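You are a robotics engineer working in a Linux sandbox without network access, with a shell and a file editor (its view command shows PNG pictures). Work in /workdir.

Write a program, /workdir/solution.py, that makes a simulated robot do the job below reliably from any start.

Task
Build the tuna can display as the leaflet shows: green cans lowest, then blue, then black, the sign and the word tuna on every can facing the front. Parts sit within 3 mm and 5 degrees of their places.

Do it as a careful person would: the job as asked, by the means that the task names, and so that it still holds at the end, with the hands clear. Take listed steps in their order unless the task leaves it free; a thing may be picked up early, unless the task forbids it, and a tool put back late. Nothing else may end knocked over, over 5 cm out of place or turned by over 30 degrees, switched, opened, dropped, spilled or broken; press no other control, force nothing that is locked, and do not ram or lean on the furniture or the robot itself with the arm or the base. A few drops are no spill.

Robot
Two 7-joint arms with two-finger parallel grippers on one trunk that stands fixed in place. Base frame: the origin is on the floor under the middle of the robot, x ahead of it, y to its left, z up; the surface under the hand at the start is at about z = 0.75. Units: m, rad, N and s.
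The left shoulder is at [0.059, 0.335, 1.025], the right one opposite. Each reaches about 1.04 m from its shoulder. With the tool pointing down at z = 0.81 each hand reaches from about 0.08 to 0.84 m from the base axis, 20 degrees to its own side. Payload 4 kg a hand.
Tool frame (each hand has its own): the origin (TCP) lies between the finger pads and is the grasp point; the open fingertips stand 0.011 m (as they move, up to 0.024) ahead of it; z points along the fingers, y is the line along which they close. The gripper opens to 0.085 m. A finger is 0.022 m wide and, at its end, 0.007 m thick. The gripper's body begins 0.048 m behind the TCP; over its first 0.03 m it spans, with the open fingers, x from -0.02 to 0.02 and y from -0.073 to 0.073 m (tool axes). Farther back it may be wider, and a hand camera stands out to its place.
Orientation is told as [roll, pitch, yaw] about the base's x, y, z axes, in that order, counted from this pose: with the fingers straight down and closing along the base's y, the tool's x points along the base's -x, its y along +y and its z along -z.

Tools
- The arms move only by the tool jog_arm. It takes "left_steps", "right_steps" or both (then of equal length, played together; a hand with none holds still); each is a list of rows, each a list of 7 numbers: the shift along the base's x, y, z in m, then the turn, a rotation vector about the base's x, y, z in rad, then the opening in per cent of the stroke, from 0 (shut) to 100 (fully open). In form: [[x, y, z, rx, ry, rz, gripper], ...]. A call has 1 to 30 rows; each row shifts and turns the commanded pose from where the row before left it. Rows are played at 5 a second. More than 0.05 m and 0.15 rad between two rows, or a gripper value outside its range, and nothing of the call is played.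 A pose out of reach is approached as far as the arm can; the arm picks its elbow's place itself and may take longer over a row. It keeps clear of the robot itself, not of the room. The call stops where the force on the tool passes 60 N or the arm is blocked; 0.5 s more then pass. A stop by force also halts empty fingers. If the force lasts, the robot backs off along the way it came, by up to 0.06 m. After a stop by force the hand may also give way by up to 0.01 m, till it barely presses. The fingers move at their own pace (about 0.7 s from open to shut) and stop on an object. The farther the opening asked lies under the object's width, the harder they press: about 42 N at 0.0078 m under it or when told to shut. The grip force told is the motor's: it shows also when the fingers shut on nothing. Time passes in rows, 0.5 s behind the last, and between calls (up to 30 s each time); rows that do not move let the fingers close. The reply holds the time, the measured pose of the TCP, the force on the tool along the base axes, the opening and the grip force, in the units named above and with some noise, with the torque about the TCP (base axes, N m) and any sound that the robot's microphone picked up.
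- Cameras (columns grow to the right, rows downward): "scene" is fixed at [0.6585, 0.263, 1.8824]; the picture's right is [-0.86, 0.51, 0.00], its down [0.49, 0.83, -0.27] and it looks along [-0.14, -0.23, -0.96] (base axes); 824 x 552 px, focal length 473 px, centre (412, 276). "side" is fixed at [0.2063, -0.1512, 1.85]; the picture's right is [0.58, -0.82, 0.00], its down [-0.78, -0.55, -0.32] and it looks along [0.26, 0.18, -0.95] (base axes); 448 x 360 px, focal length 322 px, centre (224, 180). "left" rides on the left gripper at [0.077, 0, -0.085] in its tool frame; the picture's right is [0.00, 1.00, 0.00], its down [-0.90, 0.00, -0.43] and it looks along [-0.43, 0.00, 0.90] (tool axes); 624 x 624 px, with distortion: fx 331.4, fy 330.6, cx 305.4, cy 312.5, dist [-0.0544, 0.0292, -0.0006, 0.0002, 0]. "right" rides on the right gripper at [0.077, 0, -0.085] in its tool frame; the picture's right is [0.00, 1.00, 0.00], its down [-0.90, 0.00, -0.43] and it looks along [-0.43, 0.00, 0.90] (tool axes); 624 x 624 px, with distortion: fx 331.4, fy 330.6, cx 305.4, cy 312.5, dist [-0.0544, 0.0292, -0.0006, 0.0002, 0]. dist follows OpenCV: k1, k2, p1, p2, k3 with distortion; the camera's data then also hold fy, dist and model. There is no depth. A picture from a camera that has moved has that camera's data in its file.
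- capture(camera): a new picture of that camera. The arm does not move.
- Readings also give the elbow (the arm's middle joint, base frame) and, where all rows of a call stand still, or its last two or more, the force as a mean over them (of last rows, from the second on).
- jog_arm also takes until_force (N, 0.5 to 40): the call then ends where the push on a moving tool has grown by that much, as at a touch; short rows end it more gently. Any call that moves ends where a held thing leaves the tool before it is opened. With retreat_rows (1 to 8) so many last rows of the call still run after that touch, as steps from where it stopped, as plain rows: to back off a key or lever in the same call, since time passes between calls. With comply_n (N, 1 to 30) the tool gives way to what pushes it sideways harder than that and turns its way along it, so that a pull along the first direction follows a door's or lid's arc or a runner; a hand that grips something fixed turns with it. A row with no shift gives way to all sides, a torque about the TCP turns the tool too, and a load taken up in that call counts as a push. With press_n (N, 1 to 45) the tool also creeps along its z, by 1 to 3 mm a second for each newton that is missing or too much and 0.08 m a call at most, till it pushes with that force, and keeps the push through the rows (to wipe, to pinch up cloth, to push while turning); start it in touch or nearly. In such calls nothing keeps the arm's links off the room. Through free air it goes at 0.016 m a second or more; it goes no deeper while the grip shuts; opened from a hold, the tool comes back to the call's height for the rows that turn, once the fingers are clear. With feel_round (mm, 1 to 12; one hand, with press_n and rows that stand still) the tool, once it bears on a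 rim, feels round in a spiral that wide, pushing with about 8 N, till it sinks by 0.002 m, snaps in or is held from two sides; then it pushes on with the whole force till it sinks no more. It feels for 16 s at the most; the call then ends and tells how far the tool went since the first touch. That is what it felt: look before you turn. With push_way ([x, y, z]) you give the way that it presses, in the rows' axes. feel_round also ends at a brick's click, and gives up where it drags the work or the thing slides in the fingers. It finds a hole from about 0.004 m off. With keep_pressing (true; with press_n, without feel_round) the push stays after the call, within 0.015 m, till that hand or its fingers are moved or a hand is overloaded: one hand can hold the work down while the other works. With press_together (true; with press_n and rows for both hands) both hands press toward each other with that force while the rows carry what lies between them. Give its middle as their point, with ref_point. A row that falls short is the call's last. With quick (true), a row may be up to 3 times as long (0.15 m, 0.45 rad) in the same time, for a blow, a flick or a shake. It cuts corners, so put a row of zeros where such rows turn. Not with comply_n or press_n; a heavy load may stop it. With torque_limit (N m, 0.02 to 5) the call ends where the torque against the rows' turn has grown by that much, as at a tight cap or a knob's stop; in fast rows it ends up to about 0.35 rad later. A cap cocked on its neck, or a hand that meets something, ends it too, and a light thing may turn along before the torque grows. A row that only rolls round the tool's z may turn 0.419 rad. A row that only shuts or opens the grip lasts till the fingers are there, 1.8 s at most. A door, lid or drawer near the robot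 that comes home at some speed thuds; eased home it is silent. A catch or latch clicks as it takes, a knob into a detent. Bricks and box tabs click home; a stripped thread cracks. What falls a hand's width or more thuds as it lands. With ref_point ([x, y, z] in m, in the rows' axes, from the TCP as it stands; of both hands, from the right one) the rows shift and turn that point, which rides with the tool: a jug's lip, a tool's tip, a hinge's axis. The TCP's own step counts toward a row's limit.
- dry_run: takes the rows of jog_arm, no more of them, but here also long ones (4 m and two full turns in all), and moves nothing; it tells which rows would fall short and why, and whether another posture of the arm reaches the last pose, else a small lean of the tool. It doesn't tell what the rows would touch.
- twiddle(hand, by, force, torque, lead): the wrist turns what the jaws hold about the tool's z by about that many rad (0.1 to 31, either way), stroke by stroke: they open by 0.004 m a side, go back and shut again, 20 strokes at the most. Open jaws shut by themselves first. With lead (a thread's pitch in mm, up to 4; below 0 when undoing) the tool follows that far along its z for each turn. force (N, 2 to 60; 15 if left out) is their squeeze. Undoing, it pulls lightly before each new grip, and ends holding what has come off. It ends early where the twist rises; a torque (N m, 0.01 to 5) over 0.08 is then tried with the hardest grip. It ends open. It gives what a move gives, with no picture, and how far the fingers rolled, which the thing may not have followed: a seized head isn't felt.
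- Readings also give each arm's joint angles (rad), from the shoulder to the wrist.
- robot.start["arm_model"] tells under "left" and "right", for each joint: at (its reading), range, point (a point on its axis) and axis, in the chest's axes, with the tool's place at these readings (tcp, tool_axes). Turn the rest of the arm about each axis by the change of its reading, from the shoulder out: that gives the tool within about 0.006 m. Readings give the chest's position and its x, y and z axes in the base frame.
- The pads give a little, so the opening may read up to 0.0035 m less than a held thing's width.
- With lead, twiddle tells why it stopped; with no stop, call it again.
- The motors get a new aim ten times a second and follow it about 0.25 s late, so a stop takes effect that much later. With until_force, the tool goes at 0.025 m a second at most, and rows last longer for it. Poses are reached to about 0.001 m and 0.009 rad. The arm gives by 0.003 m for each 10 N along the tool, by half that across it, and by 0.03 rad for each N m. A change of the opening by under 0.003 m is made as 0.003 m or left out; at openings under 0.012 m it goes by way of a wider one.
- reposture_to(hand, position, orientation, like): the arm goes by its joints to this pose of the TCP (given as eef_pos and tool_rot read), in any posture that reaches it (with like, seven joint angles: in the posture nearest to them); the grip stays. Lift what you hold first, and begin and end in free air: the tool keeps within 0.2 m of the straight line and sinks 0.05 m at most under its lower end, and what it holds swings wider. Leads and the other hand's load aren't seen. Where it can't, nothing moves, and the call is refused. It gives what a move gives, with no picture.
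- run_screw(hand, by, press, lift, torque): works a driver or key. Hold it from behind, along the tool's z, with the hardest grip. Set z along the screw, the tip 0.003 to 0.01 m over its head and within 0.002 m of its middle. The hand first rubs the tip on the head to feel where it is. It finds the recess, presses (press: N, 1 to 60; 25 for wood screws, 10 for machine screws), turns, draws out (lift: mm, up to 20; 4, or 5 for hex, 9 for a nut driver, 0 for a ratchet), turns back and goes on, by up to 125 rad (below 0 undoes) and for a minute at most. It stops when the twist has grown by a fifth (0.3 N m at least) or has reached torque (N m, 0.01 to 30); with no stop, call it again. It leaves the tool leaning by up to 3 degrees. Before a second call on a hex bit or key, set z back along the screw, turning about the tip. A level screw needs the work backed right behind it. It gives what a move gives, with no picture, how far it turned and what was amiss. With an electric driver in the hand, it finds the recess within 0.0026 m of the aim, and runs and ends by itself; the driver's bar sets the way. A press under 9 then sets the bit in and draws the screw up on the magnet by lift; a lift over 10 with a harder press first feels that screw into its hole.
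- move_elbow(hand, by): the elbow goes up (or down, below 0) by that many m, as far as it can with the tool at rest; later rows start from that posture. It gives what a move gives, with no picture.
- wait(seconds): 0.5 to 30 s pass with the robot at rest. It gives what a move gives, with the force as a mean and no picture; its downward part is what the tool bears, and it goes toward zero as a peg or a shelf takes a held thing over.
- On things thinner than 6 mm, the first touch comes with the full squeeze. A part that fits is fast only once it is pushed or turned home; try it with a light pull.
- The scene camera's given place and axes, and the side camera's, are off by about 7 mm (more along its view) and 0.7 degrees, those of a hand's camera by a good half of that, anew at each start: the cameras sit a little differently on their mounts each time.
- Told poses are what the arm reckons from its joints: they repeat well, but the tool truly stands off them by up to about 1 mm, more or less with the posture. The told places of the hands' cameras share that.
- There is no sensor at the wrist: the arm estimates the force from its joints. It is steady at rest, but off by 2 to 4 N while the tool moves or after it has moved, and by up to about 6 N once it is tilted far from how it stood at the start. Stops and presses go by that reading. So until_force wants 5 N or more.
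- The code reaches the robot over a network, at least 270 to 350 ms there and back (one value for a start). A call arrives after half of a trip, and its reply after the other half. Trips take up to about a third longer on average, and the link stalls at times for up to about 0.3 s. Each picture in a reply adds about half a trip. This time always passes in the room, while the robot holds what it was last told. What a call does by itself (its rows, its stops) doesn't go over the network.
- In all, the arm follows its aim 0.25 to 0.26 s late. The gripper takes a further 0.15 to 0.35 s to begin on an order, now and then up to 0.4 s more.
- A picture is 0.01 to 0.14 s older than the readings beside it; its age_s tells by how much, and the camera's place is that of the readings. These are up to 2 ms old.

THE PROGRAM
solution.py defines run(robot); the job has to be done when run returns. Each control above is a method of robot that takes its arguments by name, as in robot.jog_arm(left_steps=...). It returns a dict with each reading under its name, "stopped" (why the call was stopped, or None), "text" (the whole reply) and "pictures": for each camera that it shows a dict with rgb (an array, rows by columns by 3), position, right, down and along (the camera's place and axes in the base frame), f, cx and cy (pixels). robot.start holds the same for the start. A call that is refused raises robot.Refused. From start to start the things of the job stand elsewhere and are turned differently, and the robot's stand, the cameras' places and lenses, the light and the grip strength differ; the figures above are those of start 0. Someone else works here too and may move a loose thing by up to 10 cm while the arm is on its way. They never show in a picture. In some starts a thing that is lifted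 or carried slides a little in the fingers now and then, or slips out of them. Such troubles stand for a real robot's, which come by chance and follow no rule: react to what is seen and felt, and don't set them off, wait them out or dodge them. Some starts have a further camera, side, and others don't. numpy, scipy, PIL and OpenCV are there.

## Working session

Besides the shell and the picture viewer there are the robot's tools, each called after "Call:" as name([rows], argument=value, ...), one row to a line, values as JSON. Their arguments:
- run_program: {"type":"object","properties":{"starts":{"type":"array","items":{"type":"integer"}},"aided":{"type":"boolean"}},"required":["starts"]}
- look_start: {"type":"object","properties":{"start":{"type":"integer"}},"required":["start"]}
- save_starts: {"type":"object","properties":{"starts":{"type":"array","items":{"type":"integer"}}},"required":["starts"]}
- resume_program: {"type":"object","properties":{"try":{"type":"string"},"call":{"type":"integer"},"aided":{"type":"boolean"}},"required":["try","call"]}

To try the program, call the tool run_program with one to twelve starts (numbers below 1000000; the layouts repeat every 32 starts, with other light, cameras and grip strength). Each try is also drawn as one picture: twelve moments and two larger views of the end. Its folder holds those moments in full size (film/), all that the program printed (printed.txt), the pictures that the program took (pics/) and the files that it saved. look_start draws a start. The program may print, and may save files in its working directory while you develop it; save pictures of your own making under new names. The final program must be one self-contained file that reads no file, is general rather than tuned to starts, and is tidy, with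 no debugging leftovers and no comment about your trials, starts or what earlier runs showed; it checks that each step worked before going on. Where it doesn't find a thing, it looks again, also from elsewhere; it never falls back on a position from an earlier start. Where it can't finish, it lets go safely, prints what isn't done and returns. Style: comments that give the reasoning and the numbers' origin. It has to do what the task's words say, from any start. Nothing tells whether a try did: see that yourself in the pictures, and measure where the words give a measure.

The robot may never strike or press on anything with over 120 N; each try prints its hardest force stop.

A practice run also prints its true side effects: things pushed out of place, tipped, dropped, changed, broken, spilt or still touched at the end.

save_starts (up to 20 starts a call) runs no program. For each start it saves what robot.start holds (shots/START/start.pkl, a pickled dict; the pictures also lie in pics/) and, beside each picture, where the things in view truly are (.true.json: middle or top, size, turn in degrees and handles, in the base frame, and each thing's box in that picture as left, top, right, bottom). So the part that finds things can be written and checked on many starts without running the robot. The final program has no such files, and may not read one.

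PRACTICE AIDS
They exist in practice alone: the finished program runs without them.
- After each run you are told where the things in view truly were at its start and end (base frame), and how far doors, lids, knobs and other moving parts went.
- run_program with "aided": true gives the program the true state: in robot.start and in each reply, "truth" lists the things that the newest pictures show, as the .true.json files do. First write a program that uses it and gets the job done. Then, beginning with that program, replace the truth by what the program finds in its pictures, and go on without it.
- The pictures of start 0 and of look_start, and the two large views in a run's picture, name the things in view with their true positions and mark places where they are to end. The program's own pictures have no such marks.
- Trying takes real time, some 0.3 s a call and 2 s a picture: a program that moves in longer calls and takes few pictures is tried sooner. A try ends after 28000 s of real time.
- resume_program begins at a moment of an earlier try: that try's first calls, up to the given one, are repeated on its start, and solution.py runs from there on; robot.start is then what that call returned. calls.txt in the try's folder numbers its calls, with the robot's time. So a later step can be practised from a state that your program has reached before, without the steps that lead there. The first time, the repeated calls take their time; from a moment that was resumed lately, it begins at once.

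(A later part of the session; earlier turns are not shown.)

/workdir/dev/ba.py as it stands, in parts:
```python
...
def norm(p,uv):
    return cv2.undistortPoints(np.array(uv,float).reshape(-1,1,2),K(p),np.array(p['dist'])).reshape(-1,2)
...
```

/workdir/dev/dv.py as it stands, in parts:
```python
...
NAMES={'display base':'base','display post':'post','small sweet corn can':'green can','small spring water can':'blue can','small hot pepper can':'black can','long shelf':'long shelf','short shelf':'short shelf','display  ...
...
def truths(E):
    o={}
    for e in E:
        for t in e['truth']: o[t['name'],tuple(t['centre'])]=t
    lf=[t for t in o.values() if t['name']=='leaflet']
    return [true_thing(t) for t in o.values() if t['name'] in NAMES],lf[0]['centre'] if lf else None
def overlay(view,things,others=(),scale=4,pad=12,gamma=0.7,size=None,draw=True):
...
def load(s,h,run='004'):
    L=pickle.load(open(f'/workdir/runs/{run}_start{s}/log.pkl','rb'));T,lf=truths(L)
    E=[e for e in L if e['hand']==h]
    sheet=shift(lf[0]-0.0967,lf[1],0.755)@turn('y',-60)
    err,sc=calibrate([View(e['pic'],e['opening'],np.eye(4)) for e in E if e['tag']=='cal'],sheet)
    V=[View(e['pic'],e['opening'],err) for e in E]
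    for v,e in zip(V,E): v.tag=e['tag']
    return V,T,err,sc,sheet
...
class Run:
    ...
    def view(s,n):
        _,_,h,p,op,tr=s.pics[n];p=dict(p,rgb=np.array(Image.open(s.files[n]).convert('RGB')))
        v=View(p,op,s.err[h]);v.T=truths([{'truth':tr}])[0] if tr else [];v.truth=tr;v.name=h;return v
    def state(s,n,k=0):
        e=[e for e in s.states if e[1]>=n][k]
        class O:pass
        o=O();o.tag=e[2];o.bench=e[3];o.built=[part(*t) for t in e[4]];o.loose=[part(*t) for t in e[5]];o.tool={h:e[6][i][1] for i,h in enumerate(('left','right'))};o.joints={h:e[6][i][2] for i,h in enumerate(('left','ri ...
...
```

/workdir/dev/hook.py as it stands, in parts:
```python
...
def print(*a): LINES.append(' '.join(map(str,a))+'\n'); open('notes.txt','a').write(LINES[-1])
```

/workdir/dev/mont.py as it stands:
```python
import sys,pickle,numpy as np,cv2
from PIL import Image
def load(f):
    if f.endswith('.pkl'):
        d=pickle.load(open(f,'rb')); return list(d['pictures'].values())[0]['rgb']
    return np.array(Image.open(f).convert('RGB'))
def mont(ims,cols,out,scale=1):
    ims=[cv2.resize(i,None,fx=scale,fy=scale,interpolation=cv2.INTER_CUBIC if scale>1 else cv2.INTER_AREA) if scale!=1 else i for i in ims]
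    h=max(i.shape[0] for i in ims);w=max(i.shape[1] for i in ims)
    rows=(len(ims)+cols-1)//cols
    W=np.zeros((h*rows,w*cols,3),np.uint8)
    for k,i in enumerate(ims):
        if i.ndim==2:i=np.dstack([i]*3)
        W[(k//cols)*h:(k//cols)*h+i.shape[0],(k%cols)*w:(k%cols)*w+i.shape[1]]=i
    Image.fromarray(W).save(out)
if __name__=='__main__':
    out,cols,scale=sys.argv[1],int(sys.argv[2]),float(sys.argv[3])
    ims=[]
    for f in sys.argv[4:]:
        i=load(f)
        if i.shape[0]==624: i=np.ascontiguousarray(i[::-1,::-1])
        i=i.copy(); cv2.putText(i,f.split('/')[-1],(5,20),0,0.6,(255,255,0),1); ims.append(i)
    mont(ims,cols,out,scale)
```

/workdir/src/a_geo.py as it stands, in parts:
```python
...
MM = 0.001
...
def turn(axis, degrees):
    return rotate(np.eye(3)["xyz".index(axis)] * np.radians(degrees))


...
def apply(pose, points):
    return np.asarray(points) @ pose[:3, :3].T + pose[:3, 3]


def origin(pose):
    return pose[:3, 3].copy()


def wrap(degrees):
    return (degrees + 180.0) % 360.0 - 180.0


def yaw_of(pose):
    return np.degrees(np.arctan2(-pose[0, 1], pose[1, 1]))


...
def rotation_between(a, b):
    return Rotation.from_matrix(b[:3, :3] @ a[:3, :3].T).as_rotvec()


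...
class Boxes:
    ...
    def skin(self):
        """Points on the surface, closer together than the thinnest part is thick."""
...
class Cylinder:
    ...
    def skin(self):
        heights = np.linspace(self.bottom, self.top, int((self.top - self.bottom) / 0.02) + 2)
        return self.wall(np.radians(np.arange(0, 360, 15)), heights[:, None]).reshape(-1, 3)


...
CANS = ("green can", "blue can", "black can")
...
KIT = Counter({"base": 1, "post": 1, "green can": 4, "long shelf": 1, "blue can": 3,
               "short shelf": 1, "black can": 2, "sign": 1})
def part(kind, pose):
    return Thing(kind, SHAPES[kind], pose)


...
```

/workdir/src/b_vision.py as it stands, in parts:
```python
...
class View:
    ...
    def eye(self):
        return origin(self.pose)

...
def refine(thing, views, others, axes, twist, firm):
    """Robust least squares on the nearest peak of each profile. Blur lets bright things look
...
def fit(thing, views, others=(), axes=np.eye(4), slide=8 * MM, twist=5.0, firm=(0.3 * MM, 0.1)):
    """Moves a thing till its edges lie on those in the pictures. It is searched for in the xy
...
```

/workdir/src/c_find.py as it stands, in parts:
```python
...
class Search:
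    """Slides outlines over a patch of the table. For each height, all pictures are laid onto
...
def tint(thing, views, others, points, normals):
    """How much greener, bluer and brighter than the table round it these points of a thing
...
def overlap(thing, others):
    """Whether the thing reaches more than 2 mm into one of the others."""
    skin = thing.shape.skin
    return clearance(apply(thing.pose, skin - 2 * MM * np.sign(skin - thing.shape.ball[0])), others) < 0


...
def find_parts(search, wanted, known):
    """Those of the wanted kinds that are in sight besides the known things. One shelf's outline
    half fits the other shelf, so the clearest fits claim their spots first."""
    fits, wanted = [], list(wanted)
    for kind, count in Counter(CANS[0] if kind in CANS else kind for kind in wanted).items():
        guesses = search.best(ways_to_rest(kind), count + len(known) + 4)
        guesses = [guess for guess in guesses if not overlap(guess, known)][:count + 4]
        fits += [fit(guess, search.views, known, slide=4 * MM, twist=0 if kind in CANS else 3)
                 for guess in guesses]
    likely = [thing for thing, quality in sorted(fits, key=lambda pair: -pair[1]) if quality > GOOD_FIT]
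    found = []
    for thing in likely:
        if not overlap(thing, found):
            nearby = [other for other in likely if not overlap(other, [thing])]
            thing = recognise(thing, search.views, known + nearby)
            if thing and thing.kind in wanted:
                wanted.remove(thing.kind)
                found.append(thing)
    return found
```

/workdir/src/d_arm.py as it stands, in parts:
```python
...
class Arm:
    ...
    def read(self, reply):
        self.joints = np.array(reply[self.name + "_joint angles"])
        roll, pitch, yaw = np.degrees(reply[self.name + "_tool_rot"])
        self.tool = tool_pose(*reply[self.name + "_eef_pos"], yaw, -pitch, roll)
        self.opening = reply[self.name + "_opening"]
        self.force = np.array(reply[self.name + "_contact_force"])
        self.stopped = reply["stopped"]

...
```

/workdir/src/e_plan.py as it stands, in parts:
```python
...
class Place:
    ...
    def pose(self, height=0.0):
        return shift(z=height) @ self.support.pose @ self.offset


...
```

Call:
run_program(starts=[1,2,3,4,5,6,7,8], aided=true)

```text
start 1: the program ran to its end; ended at 1369 s after 733 calls; force stops 0; side effects: none; picture: runs/012_start1/film.png
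truly, at the start (base frame, m): display base middle [0.602, 0.056, 0.772], turned -90.0 degrees; display post middle [0.746, -0.4, 0.756], turned -86.0 degrees; small sweet corn can middle [0.581, 0.265, 0.769], turned -66.0 degrees; small sweet corn can middle [0.582, 0.399, 0.769], turned -155.0 degrees; small sweet corn can middle [0.666, 0.27, 0.769], turned -128.0 degrees; small sweet corn can middle [0.806, 0.363, 0.769], turned -50.0 degrees; long shelf middle [0.796, 0.515, 0.755], turned 5.0 degrees; small spring water can middle [0.581, -0.143, 0.769], turned 166.0 degrees; small spring water can middle [0.563, -0.246, 0.769], turned -82.0 degrees; small spring water can middle [0.584, -0.362, 0.769], turned 54.0 degrees; short shelf middle [0.776, -0.259, 0.755], turned -90.0 degrees; small hot pepper can middle [0.666, -0.15, 0.769], turned -57.0 degrees; small hot pepper can middle [0.656, -0.258, 0.769], turned 22.0 degrees; display sign middle [0.875, -0.292, 0.775], turned -82.0 degrees; leaflet middle [0.816, 0.06, 0.883], turned -90.0 degrees
truly, at the end (base frame, m): display base middle [0.602, 0.056, 0.772], turned -90.0 degrees; display post middle [0.635, 0.056, 0.846], turned 90.0 degrees; small sweet corn can middle [0.585, 0.026, 0.783], turned -91.0 degrees; small sweet corn can middle [0.584, -0.034, 0.783], turned -90.0 degrees; small sweet corn can middle [0.584, 0.087, 0.783], turned -90.0 degrees; small sweet corn can middle [0.586, 0.146, 0.783], turned -90.0 degrees; long shelf middle [0.601, 0.057, 0.807], turned -91.0 degrees; small spring water can middle [0.583, 0.058, 0.828], turned -92.0 degrees; small spring water can middle [0.582, -0.003, 0.828], turned -91.0 degrees; small spring water can middle [0.585, 0.117, 0.828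], turned -93.0 degrees; short shelf middle [0.6, 0.057, 0.852], turned -90.0 degrees; small hot pepper can middle [0.582, 0.026, 0.873], turned -90.0 degrees; small hot pepper can middle [0.583, 0.087, 0.873], turned -90.0 degrees; display sign middle [0.634, 0.056, 0.933], turned 90.0 degrees
TRY blue can
   RETRY blue can
   RETRY blue can
   RETRY blue can
   RETRY blue can
   SLID blue can [-0.2  0.1 -0.1] 3.3
   RETRY blue can
   RETRY blue can
   STOP 441 stopped in row 15 (right hand): the held thing left the tool; the commanded pose is now the measured one stopped in row 15 [1.2, -1.1, -0.6] 1.56
the right arm didn't arrive (stopped in row 15 (right hand): the held thing left the tool; the commanded pose is now the measured one)
   RETRY blue can
   RETRY blue can
   RETRY blue can
   RETRY black can
   RETRY black can
   RETRY black can
   SLID sign [ -0.1   1.3 -10.4] 0.5
 calls 733 t 1368.8 cpu 131 MB 249

start 2: the program ran to its end; ended at 1029 s after 538 calls; force stops 0; side effects: none; picture: runs/012_start2/film.png
truly, at the start (base frame, m): display base middle [0.548, 0.068, 0.772], turned -83.0 degrees; display post middle [0.712, -0.38, 0.756], turned -88.0 degrees; small sweet corn can middle [0.506, 0.266, 0.769], turned -65.0 degrees; small sweet corn can middle [0.51, 0.388, 0.769], turned -115.0 degrees; small sweet corn can middle [0.609, 0.265, 0.769], turned -126.0 degrees; small sweet corn can middle [0.601, 0.413, 0.769], turned -65.0 degrees; long shelf middle [0.729, 0.448, 0.755], turned -98.0 degrees; small spring water can middle [0.526, -0.149, 0.769], turned 135.0 degrees; small spring water can middle [0.504, -0.234, 0.769], turned -82.0 degrees; small spring water can middle [0.538, -0.344, 0.769], turned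 -23.0 degrees; short shelf middle [0.722, -0.239, 0.755], turned -96.0 degrees; small hot pepper can middle [0.616, -0.154, 0.769], turned -54.0 degrees; small hot pepper can middle [0.596, -0.254, 0.769], turned -99.0 degrees; display sign middle [0.823, -0.266, 0.775], turned -85.0 degrees; leaflet middle [0.766, 0.06, 0.883], turned -90.0 degrees
truly, at the end (base frame, m): display base middle [0.548, 0.068, 0.772], turned -83.0 degrees; display post middle [0.581, 0.072, 0.846], turned 97.0 degrees; small sweet corn can middle [0.534, 0.036, 0.783], turned -82.0 degrees; small sweet corn can middle [0.541, -0.024, 0.783], turned -83.0 degrees; small sweet corn can middle [0.526, 0.096, 0.783], turned -83.0 degrees; small sweet corn can middle [0.519, 0.155, 0.783], turned -82.0 degrees; long shelf middle [0.547, 0.068, 0.807], turned -83.0 degrees; small spring water can middle [0.529, 0.066, 0.828], turned -84.0 degrees; small spring water can middle [0.536, 0.007, 0.828], turned -84.0 degrees; small spring water can middle [0.522, 0.125, 0.828], turned -85.0 degrees; short shelf middle [0.547, 0.067, 0.852], turned -83.0 degrees; small hot pepper can middle [0.533, 0.036, 0.873], turned -84.0 degrees; small hot pepper can middle [0.526, 0.095, 0.873], turned -82.0 degrees; display sign middle [0.582, 0.072, 0.933], turned -83.0 degrees
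   RETRY blue can
   RETRY blue can
   RETRY blue can
   RETRY black can
   RETRY black can
   RETRY black can
 calls 538 t 1028.9 cpu 106 MB 251

start 3: the program ran to its end; ended at 1095 s after 543 calls; force stops 0; side effects: none; picture: runs/012_start3/film.png
truly, at the start (base frame, m): display base middle [0.587, -0.099, 0.772], turned -90.0 degrees; display post middle [0.791, -0.52, 0.756], turned -96.0 degrees; small sweet corn can middle [0.557, 0.118, 0.769], turned -69.0 degrees; small sweet corn can middle [0.582, 0.247, 0.769], turned -84.0 degrees; small sweet corn can middle [0.648, 0.116, 0.769], turned -135.0 degrees; small sweet corn can middle [0.682, 0.237, 0.769], turned 39.0 degrees; long shelf middle [0.82, 0.259, 0.755], turned -75.0 degrees; small spring water can middle [0.565, -0.293, 0.769], turned -109.0 degrees; small spring water can middle [0.588, -0.385, 0.769], turned -83.0 degrees; small spring water can middle [0.591, -0.511, 0.769], turned -33.0 degrees; short shelf middle [0.777, -0.4, 0.755], turned -90.0 degrees; small hot pepper can middle [0.664, -0.293, 0.769], turned -43.0 degrees; small hot pepper can middle [0.681, -0.409, 0.769], turned -106.0 degrees; display sign middle [0.866, -0.391, 0.775], turned -98.0 degrees
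truly, at the end (base frame, m): display base middle [0.587, -0.099, 0.772], turned -90.0 degrees; display post middle [0.619, -0.098, 0.846], turned 90.0 degrees; small sweet corn can middle [0.57, -0.13, 0.783], turned -90.0 degrees; small sweet corn can middle [0.57, -0.188, 0.783], turned -89.0 degrees; small sweet corn can middle [0.569, -0.069, 0.783], turned -90.0 degrees; small sweet corn can middle [0.569, -0.009, 0.783], turned -88.0 degrees; long shelf middle [0.586, -0.099, 0.807], turned -90.0 degrees; small spring water can middle [0.568, -0.099, 0.828], turned -90.0 degrees; small spring water can middle [0.568, -0.16, 0.828], turned -90.0 degrees; small spring water can middle [0.568, -0.038, 0.828], turned -89.0 degrees; short shelf middle [0.585, -0.098, 0.852], turned -90.0 degrees; small hot pepper can middle [0.567, -0.129, 0.873], turned -89.0 degrees; small hot pepper can middle [0.567, -0.068, 0.873], turned -90.0 degrees; display sign middle [0.618, -0.098, 0.933], turned -90.0 degrees; corn wheel middle [0.334, 0.578, 0.767], turned 101.0 degrees; corn wheel middle [0.407, 0.578, 0.767], turned 104.0 degrees
   RETRY green can
   RETRY green can
   RETRY green can
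   RETRY green can
   RETRY green can
   RETRY green can
   RETRY green can
   RETRY green can
   SLID short shelf [-2.6 -0.2  1.6] 0.7
   SLID sign [-0.   2.5 -2.8] 0.9
 calls 543 t 1095.1 cpu 102 MB 249

start 4: the program ran to its end; ended at 252 s after 116 calls; force stops 0; side effects: none; picture: runs/012_start4/film.png
truly, at the start (base frame, m): display base middle [0.6, -0.051, 0.772], turned -88.0 degrees; display post middle [0.663, -0.506, 0.756], turned -98.0 degrees; small sweet corn can middle [0.578, 0.167, 0.769], turned -62.0 degrees; small sweet corn can middle [0.567, 0.284, 0.769], turned -117.0 degrees; small sweet corn can middle [0.666, 0.17, 0.769], turned -128.0 degrees; small sweet corn can middle [0.663, 0.27, 0.769], turned -65.0 degrees; long shelf middle [0.796, 0.326, 0.755], turned 74.0 degrees; small spring water can middle [0.57, -0.25, 0.769], turned -125.0 degrees; small spring water can middle [0.586, -0.335, 0.769], turned -76.0 degrees; small spring water can middle [0.611, -0.42, 0.769], turned -24.0 degrees; short shelf middle [0.797, -0.366, 0.755], turned -97.0 degrees; small hot pepper can middle [0.666, -0.25, 0.769], turned -57.0 degrees; small hot pepper can middle [0.671, -0.34, 0.769], turned -98.0 degrees; display sign middle [0.885, -0.352, 0.775], turned 92.0 degrees; leaflet middle [0.816, -0.04, 0.883], turned -90.0 degrees
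truly, at the end (base frame, m): display base middle [0.6, -0.051, 0.772], turned -88.0 degrees; display post middle [0.663, -0.506, 0.756], turned -98.0 degrees; small sweet corn can middle [0.578, 0.167, 0.769], turned -62.0 degrees; small sweet corn can middle [0.567, 0.284, 0.769], turned -117.0 degrees; small sweet corn can middle [0.666, 0.17, 0.769], turned -128.0 degrees; small sweet corn can middle [0.663, 0.27, 0.769], turned -65.0 degrees; long shelf middle [0.796, 0.326, 0.755], turned 74.0 degrees; small spring water can middle [0.57, -0.25, 0.769], turned -125.0 degrees; small spring water can middle [0.586, -0.335, 0.769], turned -76.0 degrees; small spring water can middle [0.611, -0.42, 0.769], turned -24.0 degrees; short shelf middle [0.797, -0.366, 0.755], turned -97.0 degrees; small hot pepper can middle [0.666, -0.25, 0.769], turned -57.0 degrees; small hot pepper can middle [0.671, -0.34, 0.769], turned -98.0 degrees; display sign middle [0.885, -0.352, 0.775], turned 92.0 degrees; corn wheel middle [0.334, 0.628, 0.767], turned 101.0 degrees; corn wheel middle [0.407, 0.628, 0.767], turned 104.0 degrees
   MISSING ['post']
   MISSING ['post']
   MISSING ['post']
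   MISSING ['post']
Not done: there is no post that a hand can bring
 calls 116 t 251.6 cpu 57 MB 251

start 5: the program ran to its end; ended at 211 s after 95 calls; force stops 0; side effects: none; picture: runs/012_start5/film.png
truly, at the start (base frame, m): display base middle [0.55, 0.017, 0.772], turned -81.0 degrees; display post middle [0.677, -0.432, 0.756], turned -79.0 degrees; small sweet corn can middle [0.531, 0.215, 0.769], turned -66.0 degrees; small sweet corn can middle [0.539, 0.312, 0.769], turned -110.0 degrees; small sweet corn can middle [0.616, 0.22, 0.769], turned -128.0 degrees; small sweet corn can middle [0.667, 0.351, 0.769], turned -84.0 degrees; long shelf middle [0.769, 0.365, 0.755], turned -88.0 degrees; small spring water can middle [0.534, -0.171, 0.769], turned -95.0 degrees; small spring water can middle [0.516, -0.261, 0.769], turned -71.0 degrees; small spring water can middle [0.538, -0.417, 0.769], turned -31.0 degrees; short shelf middle [0.736, -0.283, 0.755], turned -91.0 degrees; small hot pepper can middle [0.619, -0.184, 0.769], turned -54.0 degrees; small hot pepper can middle [0.609, -0.277, 0.769], turned -93.0 degrees; display sign middle [0.835, -0.347, 0.775], turned -89.0 degrees; leaflet middle [0.769, 0.024, 0.883], turned -90.0 degrees
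truly, at the end (base frame, m): display base middle [0.55, 0.017, 0.772], turned -81.0 degrees; display post middle [0.584, 0.022, 0.846], turned 98.0 degrees; small sweet corn can middle [0.531, 0.215, 0.769], turned -66.0 degrees; small sweet corn can middle [0.539, 0.312, 0.769], turned -110.0 degrees; small sweet corn can middle [0.616, 0.22, 0.769], turned -128.0 degrees; small sweet corn can middle [0.667, 0.351, 0.769], turned -84.0 degrees; long shelf middle [0.769, 0.365, 0.755], turned -88.0 degrees; small spring water can middle [0.534, -0.171, 0.769], turned -95.0 degrees; small spring water can middle [0.516, -0.261, 0.769], turned -71.0 degrees; small spring water can middle [0.538, -0.417, 0.769], turned -31.0 degrees; short shelf middle [0.736, -0.283, 0.755], turned -91.0 degrees; small hot pepper can middle [0.619, -0.184, 0.769], turned -54.0 degrees; small hot pepper can middle [0.609, -0.277, 0.769], turned -93.0 degrees; display sign middle [0.835, -0.347, 0.775], turned -89.0 degrees; leaflet middle [0.769, 0.024, 0.883], turned -90.0 degrees
Traceback (most recent call last):
  File "solution.py", line 1679, in run
    try: _run(REC)
         ~~~~^^^^^
  File "solution.py", line 1629, in run
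    job.build()
    ~~~~~~~~~^^
  File "solution.py", line 1608, in build
    post = self.step("post", Place(base, shift(z=(PLATE + POST_LENGTH / 2) * MM), (SOCKET_TOP - PLATE) * MM))
  File "solution.py", line 1598, in step
    for plan in self.misplaced(list(done.values())):
                ~~~~~~~~~~~~~~^^^^^^^^^^^^^^^^^^^^^
  File "solution.py", line 1577, in misplaced
    views = self.tour(arm, DISPLAY_VIEWS, shift(*base.pose[:2, 3], plans[0].thing.middle[2]))
  File "solution.py", line 1285, in tour
    return [arm.look() for pose in poses if self.travel(arm, pose)]
                                            ~~~~~~~~~~~^^^^^^^^^^^
  File "solution.py", line 1255, in travel
    raise Mishap(f"the {arm.name} arm didn't arrive ({arm.stopped})")
<run_path>.Mishap: the right arm didn't arrive (None)
 calls 95 t 211.3 cpu 49 MB 251

start 6: the program ran to its end; ended at 1271 s after 635 calls; force stops 0; side effects: none; picture: runs/012_start6/film.png
truly, at the start (base frame, m): display base middle [0.544, -0.048, 0.772], turned -83.0 degrees; display post middle [0.696, -0.495, 0.756], turned -96.0 degrees; small sweet corn can middle [0.511, 0.149, 0.769], turned -73.0 degrees; small sweet corn can middle [0.526, 0.277, 0.769], turned -88.0 degrees; small sweet corn can middle [0.603, 0.158, 0.769], turned -131.0 degrees; small sweet corn can middle [0.706, 0.233, 0.769], turned -91.0 degrees; long shelf middle [0.744, 0.403, 0.755], turned -83.0 degrees; small spring water can middle [0.531, -0.245, 0.769], turned -117.0 degrees; small spring water can middle [0.522, -0.326, 0.769], turned -86.0 degrees; small spring water can middle [0.554, -0.47, 0.769], turned -59.0 degrees; short shelf middle [0.72, -0.343, 0.755], turned 90.0 degrees;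 small hot pepper can middle [0.616, -0.25, 0.769], turned -57.0 degrees; small hot pepper can middle [0.615, -0.341, 0.769], turned -123.0 degrees; display sign middle [0.815, -0.393, 0.775], turned -92.0 degrees; leaflet middle [0.77, -0.053, 0.883], turned -90.0 degrees
truly, at the end (base frame, m): display base middle [0.544, -0.048, 0.772], turned -83.0 degrees; display post middle [0.577, -0.045, 0.846], turned 97.0 degrees; small sweet corn can middle [0.529, -0.081, 0.783], turned -83.0 degrees; small sweet corn can middle [0.516, 0.039, 0.783], turned -82.0 degrees; small sweet corn can middle [0.523, -0.021, 0.783], turned -83.0 degrees; small sweet corn can middle [0.537, -0.14, 0.783], turned -83.0 degrees; long shelf middle [0.543, -0.05, 0.807], turned -83.0 degrees; small spring water can middle [0.524, -0.051, 0.828], turned -84.0 degrees; small spring water can middle [0.532, -0.111, 0.828], turned -84.0 degrees; small spring water can middle [0.518, 0.008, 0.828], turned -83.0 degrees; short shelf middle [0.543, -0.048, 0.852], turned -83.0 degrees; small hot pepper can middle [0.529, -0.081, 0.873], turned -83.0 degrees; small hot pepper can middle [0.522, -0.02, 0.873], turned -83.0 degrees; display sign middle [0.577, -0.045, 0.933], turned -83.0 degrees; corn wheel middle [0.357, 0.628, 0.767], turned 104.0 degrees; corn wheel middle [0.284, 0.628, 0.767], turned 101.0 degrees
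 didn't arrive (stopped in row 11 (left hand): the held thing left the tool; the commanded pose is now the measured one)
   STOP 355 stopped in row 4 (right hand): the held thing left the tool; the commanded pose is now the measured one stopped in row 4  [-1.0, 0.3, 0.1] 0.487
the blue can didn't come up (stopped in row 4 (right hand): the held thing left the tool; the commanded pose is now the measured one)
   SLID short shelf [-3.1  0.6 -1.7] 1.1
   SLID short shelf [-0.1  9.5  3.2] 0.7
   SLID short shelf [ -0.5 -10.9  -1.2] 1.2
   RETRY short shelf
   SLID short shelf [-0.1  0.5 -3.4] 3.4
 calls 635 t 1271.0 cpu 126 MB 251

start 7: the program ran to its end; ended at 245 s after 117 calls; force stops 0; side effects: none; picture: runs/012_start7/film.png
truly, at the start (base frame, m): display base middle [0.615, -0.026, 0.772], turned -85.0 degrees; display post middle [0.715, -0.5, 0.756], turned -97.0 degrees; small sweet corn can middle [0.58, 0.164, 0.769], turned -69.0 degrees; small sweet corn can middle [0.599, 0.265, 0.769], turned -95.0 degrees; small sweet corn can middle [0.666, 0.17, 0.769], turned -128.0 degrees; small sweet corn can middle [0.693, 0.31, 0.769], turned 72.0 degrees; long shelf middle [0.818, 0.296, 0.755], turned -72.0 degrees; small spring water can middle [0.559, -0.222, 0.769], turned -124.0 degrees; small spring water can middle [0.571, -0.308, 0.769], turned -69.0 degrees; small spring water can middle [0.567, -0.456, 0.769], turned -49.0 degrees; short shelf middle [0.782, -0.333, 0.755], turned -91.0 degrees; small hot pepper can middle [0.664, -0.229, 0.769], turned -58.0 degrees; small hot pepper can middle [0.68, -0.364, 0.769], turned -105.0 degrees; display sign middle [0.872, -0.354, 0.775], turned -89.0 degrees
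truly, at the end (base frame, m): display base middle [0.615, -0.026, 0.772], turned -85.0 degrees; display post middle [0.715, -0.5, 0.756], turned -97.0 degrees; small sweet corn can middle [0.58, 0.164, 0.769], turned -69.0 degrees; small sweet corn can middle [0.599, 0.265, 0.769], turned -95.0 degrees; small sweet corn can middle [0.666, 0.17, 0.769], turned -128.0 degrees; small sweet corn can middle [0.693, 0.31, 0.769], turned 72.0 degrees; long shelf middle [0.818, 0.296, 0.755], turned -72.0 degrees; small spring water can middle [0.559, -0.222, 0.769], turned -124.0 degrees; small spring water can middle [0.571, -0.308, 0.769], turned -69.0 degrees; small spring water can middle [0.567, -0.456, 0.769], turned -49.0 degrees; short shelf middle [0.782, -0.333, 0.755], turned -91.0 degrees; small hot pepper can middle [0.664, -0.229, 0.769], turned -58.0 degrees; small hot pepper can middle [0.68, -0.364, 0.769], turned -105.0 degrees; display sign middle [0.872, -0.354, 0.775], turned -89.0 degrees; corn wheel middle [0.334, 0.628, 0.767], turned 101.0 degrees; corn wheel middle [0.407, 0.628, 0.767], turned 104.0 degrees
   MISSING ['post']
   MISSING ['post']
   MISSING ['post']
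   MISSING ['post']
Not done: there is no post that a hand can bring
 calls 117 t 244.9 cpu 57 MB 251

start 8: the program ran to its end; ended at 922 s after 471 calls; force stops 0; side effects: none; picture: runs/012_start8/film.png
truly, at the start (base frame, m): display base middle [0.563, -0.045, 0.772], turned -76.0 degrees; display post middle [0.668, -0.5, 0.756], turned -79.0 degrees; small sweet corn can middle [0.513, 0.161, 0.769], turned -65.0 degrees; small sweet corn can middle [0.524, 0.279, 0.769], turned -124.0 degrees; small sweet corn can middle [0.613, 0.169, 0.769], turned -131.0 degrees; small sweet corn can middle [0.614, 0.306, 0.769], turned -62.0 degrees; long shelf middle [0.718, 0.314, 0.755], turned -89.0 degrees; small spring water can middle [0.531, -0.245, 0.769], turned -117.0 degrees; small spring water can middle [0.536, -0.335, 0.769], turned -76.0 degrees; small spring water can middle [0.527, -0.425, 0.769], turned -38.0 degrees; short shelf middle [0.736, -0.367, 0.755], turned -87.0 degrees; small hot pepper can middle [0.616, -0.25, 0.769], turned -57.0 degrees; small hot pepper can middle [0.618, -0.374, 0.769], turned -98.0 degrees; display sign middle [0.827, -0.393, 0.775], turned -93.0 degrees; leaflet middle [0.772, -0.056, 0.883], turned -90.0 degrees
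truly, at the end (base frame, m): display base middle [0.563, -0.045, 0.772], turned -76.0 degrees; display post middle [0.596, -0.037, 0.846], turned 104.0 degrees; small sweet corn can middle [0.552, -0.078, 0.783], turned -76.0 degrees; small sweet corn can middle [0.566, -0.136, 0.783], turned -76.0 degrees; small sweet corn can middle [0.537, -0.02, 0.783], turned -76.0 degrees; small sweet corn can middle [0.523, 0.038, 0.783], turned -76.0 degrees; long shelf middle [0.562, -0.045, 0.807], turned -77.0 degrees; small spring water can middle [0.545, -0.05, 0.828], turned -78.0 degrees; small spring water can middle [0.558, -0.108, 0.828], turned -76.0 degrees; small spring water can middle [0.531, 0.01, 0.828], turned -76.0 degrees; short shelf middle [0.562, -0.045, 0.852], turned -76.0 degrees; small hot pepper can middle [0.552, -0.079, 0.873], turned -76.0 degrees; small hot pepper can middle [0.538, -0.019, 0.873], turned -76.0 degrees; display sign middle [0.596, -0.036, 0.933], turned 104.0 degrees; corn wheel middle [0.357, 0.628, 0.767], turned 104.0 degrees; corn wheel middle [0.284, 0.628, 0.767], turned 101.0 degrees
   REFUSED reposture 0 [ 1.084 -0.093  1.009  1.796 -3.061 -1.393 -0.007]
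   SLID sign [-0.2 -1.  -7.9] 0.4
 calls 470 t 922.0 cpu 95 MB 251
```

```bash
cd /workdir/dev && cat > t.py <<'E'
from dv import *
import c_find
ims=[]
for s in range(1,9):
    R=Run(f'012_start{s}')
    sv=[e for e in R.states if e[2]=='survey'][1];ns=[n for n in R.pics if n<=sv[1]][-4:]
    V=[R.view(n) for n in ns];T=truths([{'truth':v.truth} for v in V])[0];st=R.state(sv[1])
    others=[st.leaflet]+[t for t in T if t.kind not in('post','sign')]
    post=[t for t in T if t.kind=='post'][0];sign=[t for t in T if t.kind=='sign'][0]
    p,q=fit(post,V,others,slide=4*MM,twist=3);skin=p.shape.skin;inner=.8*skin+.2*skin.mean(0)
    g,q2=fit(sign,V,others,slide=4*MM,twist=3);skin=g.shape.skin;inn=.8*skin+.2*skin.mean(0)
    print(s,'post q%.2f'%q,tint(p,V,others,inner,p.pose[2,:3]),'sign yaw %.0f q%.2f'%(yaw_of(g.pose),q2),*[tint(g,V,others,inn*[0,1,1]+[sd*12*MM,0,0],np.array([sd,0,0])) for sd in(-1,1)],tint(g,V,others,inn*[1,1,0]+[0,0,.05],np.array([0,0,1])))
    ims.append(cv2.resize(overlay(V[3],[g],size=300,draw=False),(300,180)))
mont(ims,4,'m.png',1)
E
python3 t.py
```

```text
1 post q0.97 [-0.1  -0.3  -1.08] sign yaw 8 q0.83 [ 0.02 -0.04  0.05] [0. 0. 0.] [ 0.02  0.83 -0.85]
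2 post q0.97 [-0.1  -0.32 -1.02] sign yaw 5 q0.78 [ 0.02 -0.05  0.13] [0. 0. 0.] [ 0.02  0.83 -0.79]
3 post q0.96 [-0.08 -0.35 -0.92] sign yaw -8 q0.80 [ 0.02 -0.04  0.12] [0. 0. 0.] [ 0.01  0.78 -0.8 ]
4 post q0.92 [-0.09 -0.31 -1.  ] sign yaw -178 q0.74 [0. 0. 0.] [-0.01  0.5  -0.89] [ 0.02  0.82 -0.83]
5 post q0.95 [-0.09 -0.32 -1.06] sign yaw 1 q0.64 [ 0.02 -0.06  0.15] [0. 0. 0.] [ 0.01  0.77 -0.81]
6 post q0.96 [-0.09 -0.32 -1.02] sign yaw -2 q0.77 [ 0.01 -0.05  0.1 ] [0. 0. 0.] [ 0.01  0.79 -0.77]
7 post q0.94 [-0.09 -0.32 -1.01] sign yaw 1 q0.77 [ 0.03 -0.07  0.13] [0. 0. 0.] [ 0.01  0.75 -0.81]
8 post q0.96 [-0.09 -0.34 -0.99] sign yaw -3 q0.81 [ 0.02 -0.05  0.21] [0. 0. 0.] [ 0.01  0.79 -0.83]
```

View /workdir/dev/m.png

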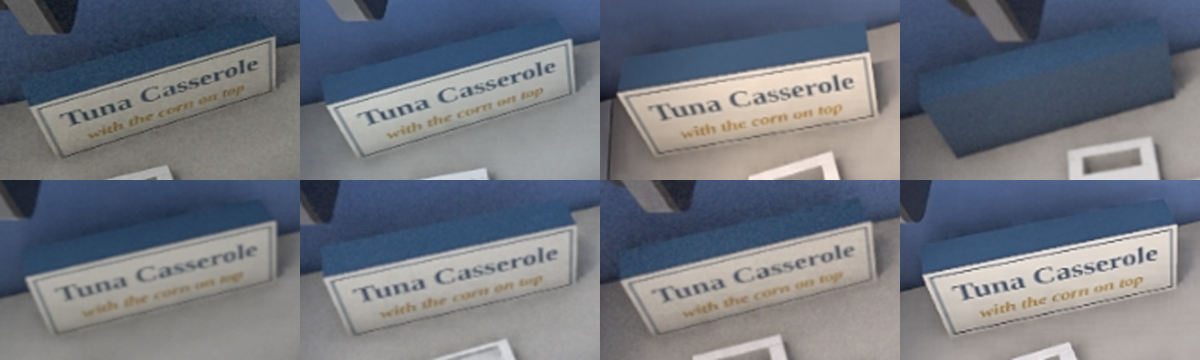

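```bash
cd /workdir/dev && cat > tsurvey.py <<'E'
from dv import *
def score(found,T,V):
    out=[]
    for t in found:
        u=min(T,key=lambda u:np.linalg.norm(u.middle-t.middle));q=refine(t,V,[o for o in found if o is not t],np.eye(4),0,(MM,.1))[1]
        d,a=np.linalg.norm(u.middle-t.middle)*1000,wrap(yaw_of(t.pose)-yaw_of(u.pose));a=wrap(2*a)/2 if t.kind=='post' else a
        if u.kind!=t.kind or d>2.5 or abs(a)>2.5 or q<.62: out.append(f"{t.kind[:3]}{'' if u.kind==t.kind else '!!'} {d:.1f}/{a:.0f}/{q:.2f}")
    return out
for d in sorted(glob.glob(f'/workdir/runs/{sys.argv[1]}*')):
    R=Run(d.split('/')[-1]);known=[];out=[]
    for sv,side in zip([e for e in R.states if e[2]=='survey'],(1,-1)):
        V=[R.view(n) for n in [n for n in R.pics if n<=sv[1]][-4:]];T=truths([{'truth':v.truth} for v in V])[0];st=R.state(sv[1]);x,y,_=origin(st.bench)
        S=Search(V,(x-.44,x+.02),sorted([y-.1*side,y+.62*side]),2*MM,[st.leaflet])
        found=find_parts(S,list((KIT-Counter(t.kind for t in known+st.built)).elements()),[st.leaflet]+st.built+known);known+=found;out+=score(found,T,V)
    print(d.split('/')[-1],len(known),*out)
E
python3 tsurvey.py 012_start[147]
python3 - <<'E'
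p='/workdir/src/c_find.py';s=open(p).read()
s=s.replace("for other in likely if not overlap(other, [thing])]","for other in likely if other.kind in CANS and not overlap(other, [thing])]")
open(p,'w').write(s)
E
python3 tsurvey.py 012
```

```text
012_start1 13 lon 5.0/1/0.65 sig 0.2/180/0.83 sho 2.9/-0/0.73
012_start4 12 lon 1.4/-0/0.61
012_start7 12
012_start1 13 lon 5.0/1/0.65 pos!! 150.4/85/0.50 sho 2.9/-0/0.73
012_start2 13 sig 2.8/0/0.78 bla 2.6/1/0.75
012_start3 13
012_start4 12 lon 1.4/-0/0.61
012_start5 13 sig 3.5/-0/0.57
012_start6 13
012_start7 12
012_start8 13
```

```bash
cd /workdir/runs && grep -h -B9 -A3 RETRY 012_start2/notes.txt | cut -c1-130 | head -60; tail -25 012_start5/notes.txt | head -6 | cut -c1-150
```

```text
302/302 t616 support 0.87 long shelf err[-1.7 0.8 -1.4] 0.7d [-0.2 0.3 -1.2][-0.0 0.1 0.2]
302/302 t616 miss [0.6 -0.4 0.5][0.1 0.3 0.0]
305/305 t620 held 9 blue can err[0.4 -1.7 -0.6] 0.5d [-0.1 -0.1 -0.2][0.3 -0.1 -0.3]
305/305 t620 support 0.88 long shelf err[-1.8 0.7 -1.2] 0.7d [-0.1 -0.1 -1.0][-0.1 0.1 0.0]
305/305 t620 miss [0.2 0.2 -0.0][-0.2 -0.3 -0.2]
306 stop stopped in row 6  [0.4, -0.6, 0.7] 1.159
306/305 t623 down True [0.4 -0.6 0.7] [-0.3 0.0 5.7]
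308/308 t624 held 9 blue can err[0.1 -1.2 -0.6] -0.3d tilt1 [-0.1 -0.3 -0.1][0.8 0.3 -0.2]
308/308 t624 seat [-0.4 0.1 5.0][0.8 0.4 0.1]
   RETRY blue can
311/311 t627 held 9 blue can err[-0.0 -1.5 -1.2] -0.0d tilt1 [-0.2 0.1 -0.4][0.6 0.4 0.0]
311/311 t627 support 0.88 long shelf err[-1.5 0.9 -1.4] 0.6d [0.3 0.2 -1.3][-0.0 0.1 -0.0]
311/311 t627 miss [-0.7 0.6 11.7][0.6 0.5 0.3]
314/314 t631 held 9 blue can err[0.2 -1.0 -0.6] 0.3d tilt1 [-0.2 0.1 -0.2][0.6 0.3 -0.2]
314/314 t631 support 0.90 long shelf err[-1.7 0.8 -1.3] 0.7d [-0.1 -0.0 -1.2][-0.1 0.1 0.0]
314/314 t631 miss [-0.3 -0.2 0.2][-0.3 -0.1 -0.4]
315 stop stopped in row 6  [0.6, 0.7, 0.2] 1.148
315/314 t634 down True [0.6 0.7 0.2] [0.1 -0.2 5.9]
317/317 t635 held 9 blue can err[-0.3 -0.7 -1.1] 0.4d [-0.0 0.1 -0.4][0.8 0.3 -0.1]
317/317 t635 seat [0.3 0.2 4.7][0.4 -0.1 -0.2]
   RETRY blue can
320/320 t638 held 9 blue can err[0.3 -0.9 -0.4] 0.6d [-0.2 -0.3 0.1][0.8 0.6 0.0]
320/320 t638 support 0.88 long shelf err[-1.6 0.8 -1.2] 0.7d [0.1 -0.1 -1.0][-0.0 0.1 0.0]
320/320 t638 miss [0.2 -0.8 12.3][0.5 0.2 -0.0]
--
323/323 t642 support 0.89 long shelf err[-1.6 0.8 -1.2] 0.7d [-0.1 0.0 -1.1][-0.0 0.1 0.0]
323/323 t642 miss [0.1 -0.7 -0.3][-0.3 0.0 0.4]
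326/326 t646 held 9 blue can err[-0.3 -0.8 -0.4] 0.4d [-0.5 0.2 -0.2][0.9 0.4 -0.0]
326/326 t646 support 0.89 long shelf err[-1.7 0.8 -1.2] 0.7d [-0.0 -0.0 -1.0][-0.0 0.1 -0.0]
326/326 t646 miss [0.0 0.2 0.2][0.2 -0.4 -0.3]
327 stop stopped in row 6  [0.3, -0.8, 0.2] 1.147
327/326 t649 down True [0.3 -0.8 0.2] [0.5 0.5 6.2]
329/329 t650 held 9 blue can err[-0.1 -1.6 -0.6] 0.6d tilt1 [-0.4 -0.2 -0.5][0.9 0.2 -0.0]
329/329 t650 seat [0.1 0.3 5.1][-0.1 0.0 -0.1]
   RETRY blue can
332/332 t653 held 9 blue can err[-0.5 -1.7 -0.2] 0.9d tilt1 [-0.4 -0.3 -0.2][1.0 0.7 0.2]
332/332 t653 support 0.88 long shelf err[-1.6 0.8 -1.2] 0.7d [0.0 0.0 -1.0][-0.0 0.1 0.0]
332/332 t653 miss [-1.6 2.3 11.5][-0.1 0.5 0.2]
--
424/424 t831 support 0.86 short shelf err[-1.2 0.7 -1.1] -0.1d [-1.1 0.9 -0.9][0.0 -0.0 -0.2]
424/424 t831 miss [1.7 1.1 16.4][-0.0 -0.1 0.3]
427/427 t835 held 9 black can err[-1.5 -0.8 -0.7] 0.2d [0.3 1.3 -0.6][-0.1 -0.1 -0.0]
427/427 t835 support 0.88 short shelf err[-1.1 0.7 -1.1] -0.1d [0.0 0.1 -0.9][0.0 0.0 0.0]
427/427 t835 miss [-0.1 -0.6 0.9][-0.0 -0.1 0.2]
428 stop stopped in row 6  [0.6, -0.7, 0.9] 1.061
428/427 t838 down True [0.6 -0.7 0.9] [0.7 -0.7 5.5]
430/430 t839 held 9 black can err[-1.7 -1.8 -1.2] 0.9d [0.3 1.2 -0.9][-0.0 -0.1 -0.1]
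430/430 t839 seat [0.6 -0.6 4.4][-0.0 0.0 -0.1]
   RETRY black can
433/433 t842 held 9 black can err[-1.3 -1.2 -0.7] 0.9d [0.3 1.8 -0.7][-0.1 -0.0 0.0]
433/433 t842 support 0.89 short shelf err[-1.0 0.6 -1.2] -0.2d [0.1 -0.2 -0.9][0.0 0.0 -0.1]
433/433 t842 miss [-0.1 -0.9 12.0][-0.1 0.1 0.1]
436/436 t846 held 9 black can err[-1.4 -1.1 -1.6] 0.8d [0.3 1.5 -1.1][-0.1 -0.1 -0.0]
436/436 t846 support 0.89 short shelf err[-0.9 0.8 -1.3] -0.1d [0.1 0.2 -1.0][0.0 0.0 0.0]
436/436 t846 miss [-0.2 0.1 0.2][-0.1 0.0 -0.1]
437 stop stopped in row 6  [-0.1, -0.3, 1.7] 1.056
437/436 t849 down True [-0.1 -0.3 1.7] [-0.0 -0.5 5.1]
439/439 t850 held 9 black can err[-1.3 -1.3 -1.4] 0.9d tilt1 [0.2 1.7 -0.8][-0.1 -0.0 -0.0]
439/439 t850 seat [-0.1 0.1 4.4][0.3 -0.2 0.0]
   RETRY black can
6/6 t10 bench 0.53 bench@[661.0 -0.3 737.5] 0.0d
24/24 t40 calibrated 6 0.10
43/43 t76 calibrated 6 0.07
43/43 t76 base base err[0.8 0.5 -0.6] -0.5d
56/56 t108 survey green can err[0.7 0.3 0.1] -0.0d green can err[1.2 0.4 0.0] 0.0d long shelf err[0.6 0.4 0.5] 0.4d green can err[0.5 0.6 -0.0] 0.0d g
69/69 t141 survey post err[0.1 0.7 -0.4] -0.3d blue can err[0.7 -0.1 -0.0] 0.0d black can err[0.1 -0.6 -0.1] 0.0d short shelf err[0.2 -0.0 0.2] -0.4d 
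```

```bash
cd /workdir/dev && sed -n '/^29[0-9]\/\|^28[0-9]\//p' ../runs/012_start2/notes.txt | cut -c1-130; grep -h calibrated ../runs/012_start*/notes.txt | awk '{printf "%s/%s ",$4,$5}'; cat > t.py <<'E'
from dv import *
R=Run('012_start2');ims=[]
v=R.view(305);F=[R.state(305,k).found[0] for k in (0,1)]
v.hand.append(F[0]);ims.append(overlay(v,F[1:],scale=2,pad=30));v.hand.pop();
ims.append(overlay(v,F[:1],scale=3,pad=30))
mont(ims,2,'m.png',1)
for h in R.err: print(origin(R.err[h])*1000,np.degrees(rotation_between(np.eye(4),R.err[h])))
E
python3 t.py
```

```text
280/279 t575 down False [1.1 -1.3 3.2] [-0.9 -0.2 1.5]
282/282 t576 held 9 blue can err[0.2 0.4 -1.3] 0.2d [0.3 0.6 -0.1][0.2 0.3 -0.6]
282/282 t576 seat [-0.8 0.3 0.5][0.1 -0.0 -0.3]
285/282 t584 PLAN blue can right True 120.00 18.00
294/294 t603 pick 0.83 blue can err[0.4 -0.8 -0.6] 1.0d
295/294 t606 gripped 52.80 [0.7 0.2 0.3]
299/299 t612 held 9 blue can err[0.6 -1.3 -0.3] 0.3d [-0.1 -0.2 -0.1][0.2 0.1 -0.2]
299/299 t612 support 0.87 long shelf err[-1.4 0.6 -1.1] 0.5d [-1.2 0.4 -0.9][-0.0 0.1 -0.1]
299/299 t612 miss [1.1 -0.2 17.2][0.4 -0.1 -0.2]
6/0.10 6/0.10 6/0.06 6/0.10 6/0.06 6/0.08 6/0.09 6/0.11 6/0.10 6/0.07 6/0.11 6/0.06 6/0.08 6/0.06 6/0.13 6/0.10 [ 1.92 -2.29  0.21] [-0.03 -0.02  0.07]
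[-1.9  -3.75 -0.62] [-0.32 -0.06  0.11]
```

View /workdir/dev/m.png

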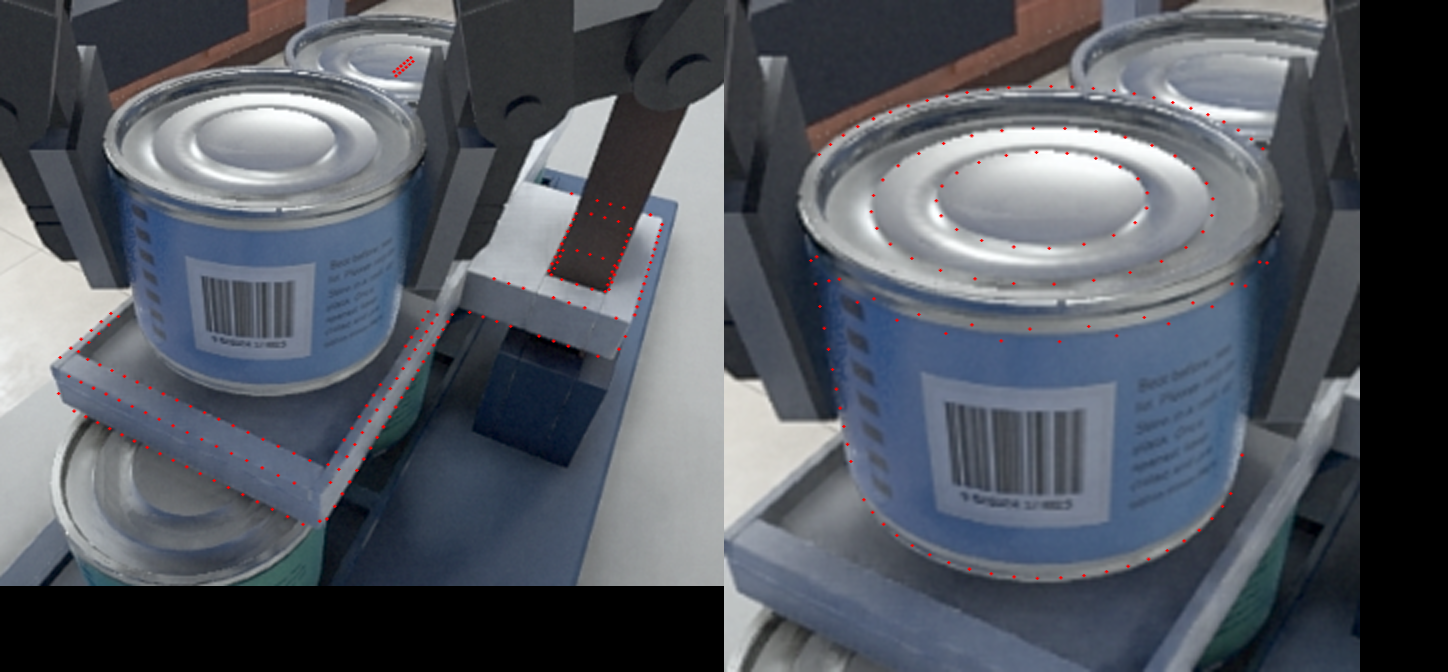

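```bash
cd /workdir/dev && cat > tins.py <<'E'
from dv import *
# per can: error of the can and of its support, in the view's frame (ahead, aside, up)
A=[]
for d in sorted(glob.glob(f'/workdir/runs/{sys.argv[1]}*')):
    R=Run(d.split('/')[-1]);cur=None;rows=[]
    for e in R.states:
        if e[2]=='PLAN': cur=dict(n=e[1],c=[],s=[],p=[],downs=0);rows.append(cur)
        if cur is None: continue
        if e[2]=='down': cur['downs']+=1
        if e[2] in('held','support','pick') and e[1] in R.pics and e[7]:
            t=part(*e[7][0]);_,_,h,p,op,tr=R.pics[e[1]]
            T=[u for u in truths([{'truth':tr}])[0] if u.kind==t.kind];raw=[u for u in tr if NAMES.get(u['name'])==t.kind]
            if not T: continue
            i=np.argmin([np.linalg.norm(u.middle-t.middle) for u in T]);a=np.degrees(np.arctan2(p['along'][1],p['along'][0]))
            err=t.middle-raw[i]['centre']
            cur['c' if e[2]=='held' else e[2][0]].append(apply(turn('z',-a),err)*1000)
            if e[2]=='held': cur['kind']=t.kind;cur['a']=a;cur['el']=np.degrees(np.arccos(-p['along'][2]))
    for r in rows:
        if r['s'] and r['kind'] in CANS and r['downs']:
            c,s=np.mean(r['c'],0),np.mean(r['s'],0);A.append([*c,*s,*(c-s),r['downs']])
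            if r['downs']>1: print(d[-2:],r['n'],r['kind'][:5],'az%4.0f el%3.0f'%(r['a'],r['el']),*[np.round(x,1) for x in (r['p'][0],c,s,c-s)],r['downs'])
A=np.array(A);print(len(A));print(A.mean(0));print(A.std(0));print(A[A[:,-1]==1].mean(0))
E
python3 tins.py 012; python3 - <<'E'
import pickle
L=pickle.load(open('/workdir/runs/012_start2/log.pkl','rb'))
for t in [e for e in L if e[0]=='pic'][-1][5]:
    if 'can' not in t['name']: print({k:v for k,v in t.items() if k in('name','size','foot_top_z')})
E
```

```text
t1 337 blue  az 120 el 41 [-2.2  0.4 -0.3] [-2.2  0.2 -0.5] [ 0.1  0.5 -0.7] [-2.2 -0.3  0.3] 8
t1 459 blue  az  89 el 36 [-0.1 -0.2 -1.3] [-0.8  0.2 -0.6] [-0.4  0.3 -0.1] [-0.4 -0.  -0.5] 4
t1 610 black az 120 el 36 [ 0.6 -0.2 -0.8] [-1.2  0.1 -0.2] [-0.5 -0.2 -0.6] [-0.7  0.3  0.4] 4
t2 285 blue  az 127 el 42 [-0.9  0.2 -0.6] [-1.   0.7 -0.6] [ 1.6  0.8 -1.3] [-2.6 -0.1  0.6] 4
t2 409 black az  67 el 44 [-1.5  1.4 -0.9] [-1.6  0.9 -1.1] [ 0.4  1.2 -1.2] [-1.9 -0.3  0.1] 4
t3 105 green az  -0 el 45 [ 0.3 -0.8  1. ] [ 0.8 -0.2  0.9] [-0.5 -0.8  0.4] [1.3 0.6 0.5] 5
t3 192 green az -60 el 36 [0.8 0.4 1.1] [1.  0.6 1. ] [ 1.6  2.1 -0.3] [-0.5 -1.5  1.3] 5
45
[-0.07  0.   -0.25 -0.12  0.03 -0.32  0.05 -0.03  0.08  1.6 ]
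[0.81 0.65 0.65 0.8  0.75 0.6  0.81 0.49 0.36 1.5 ]
[ 0.04 -0.06 -0.27 -0.2  -0.06 -0.28  0.25 -0.    0.02  1.  ]
{'name': 'display base', 'size': [0.27, 0.116, 0.044], 'foot_top_z': [0.75, 0.794]}
{'name': 'display post', 'size': [0.03, 0.012, 0.164], 'foot_top_z': [0.764, 0.928]}
{'name': 'long shelf', 'size': [0.185, 0.094, 0.011], 'foot_top_z': [0.802, 0.813]}
{'name': 'short shelf', 'size': [0.125, 0.094, 0.011], 'foot_top_z': [0.847, 0.858]}
{'name': 'display sign', 'size': [0.13, 0.024, 0.05], 'foot_top_z': [0.908, 0.958]}
{'name': 'leaflet', 'size': [0.42, 0.193, 0.265], 'foot_top_z': [0.75, 1.015]}
```

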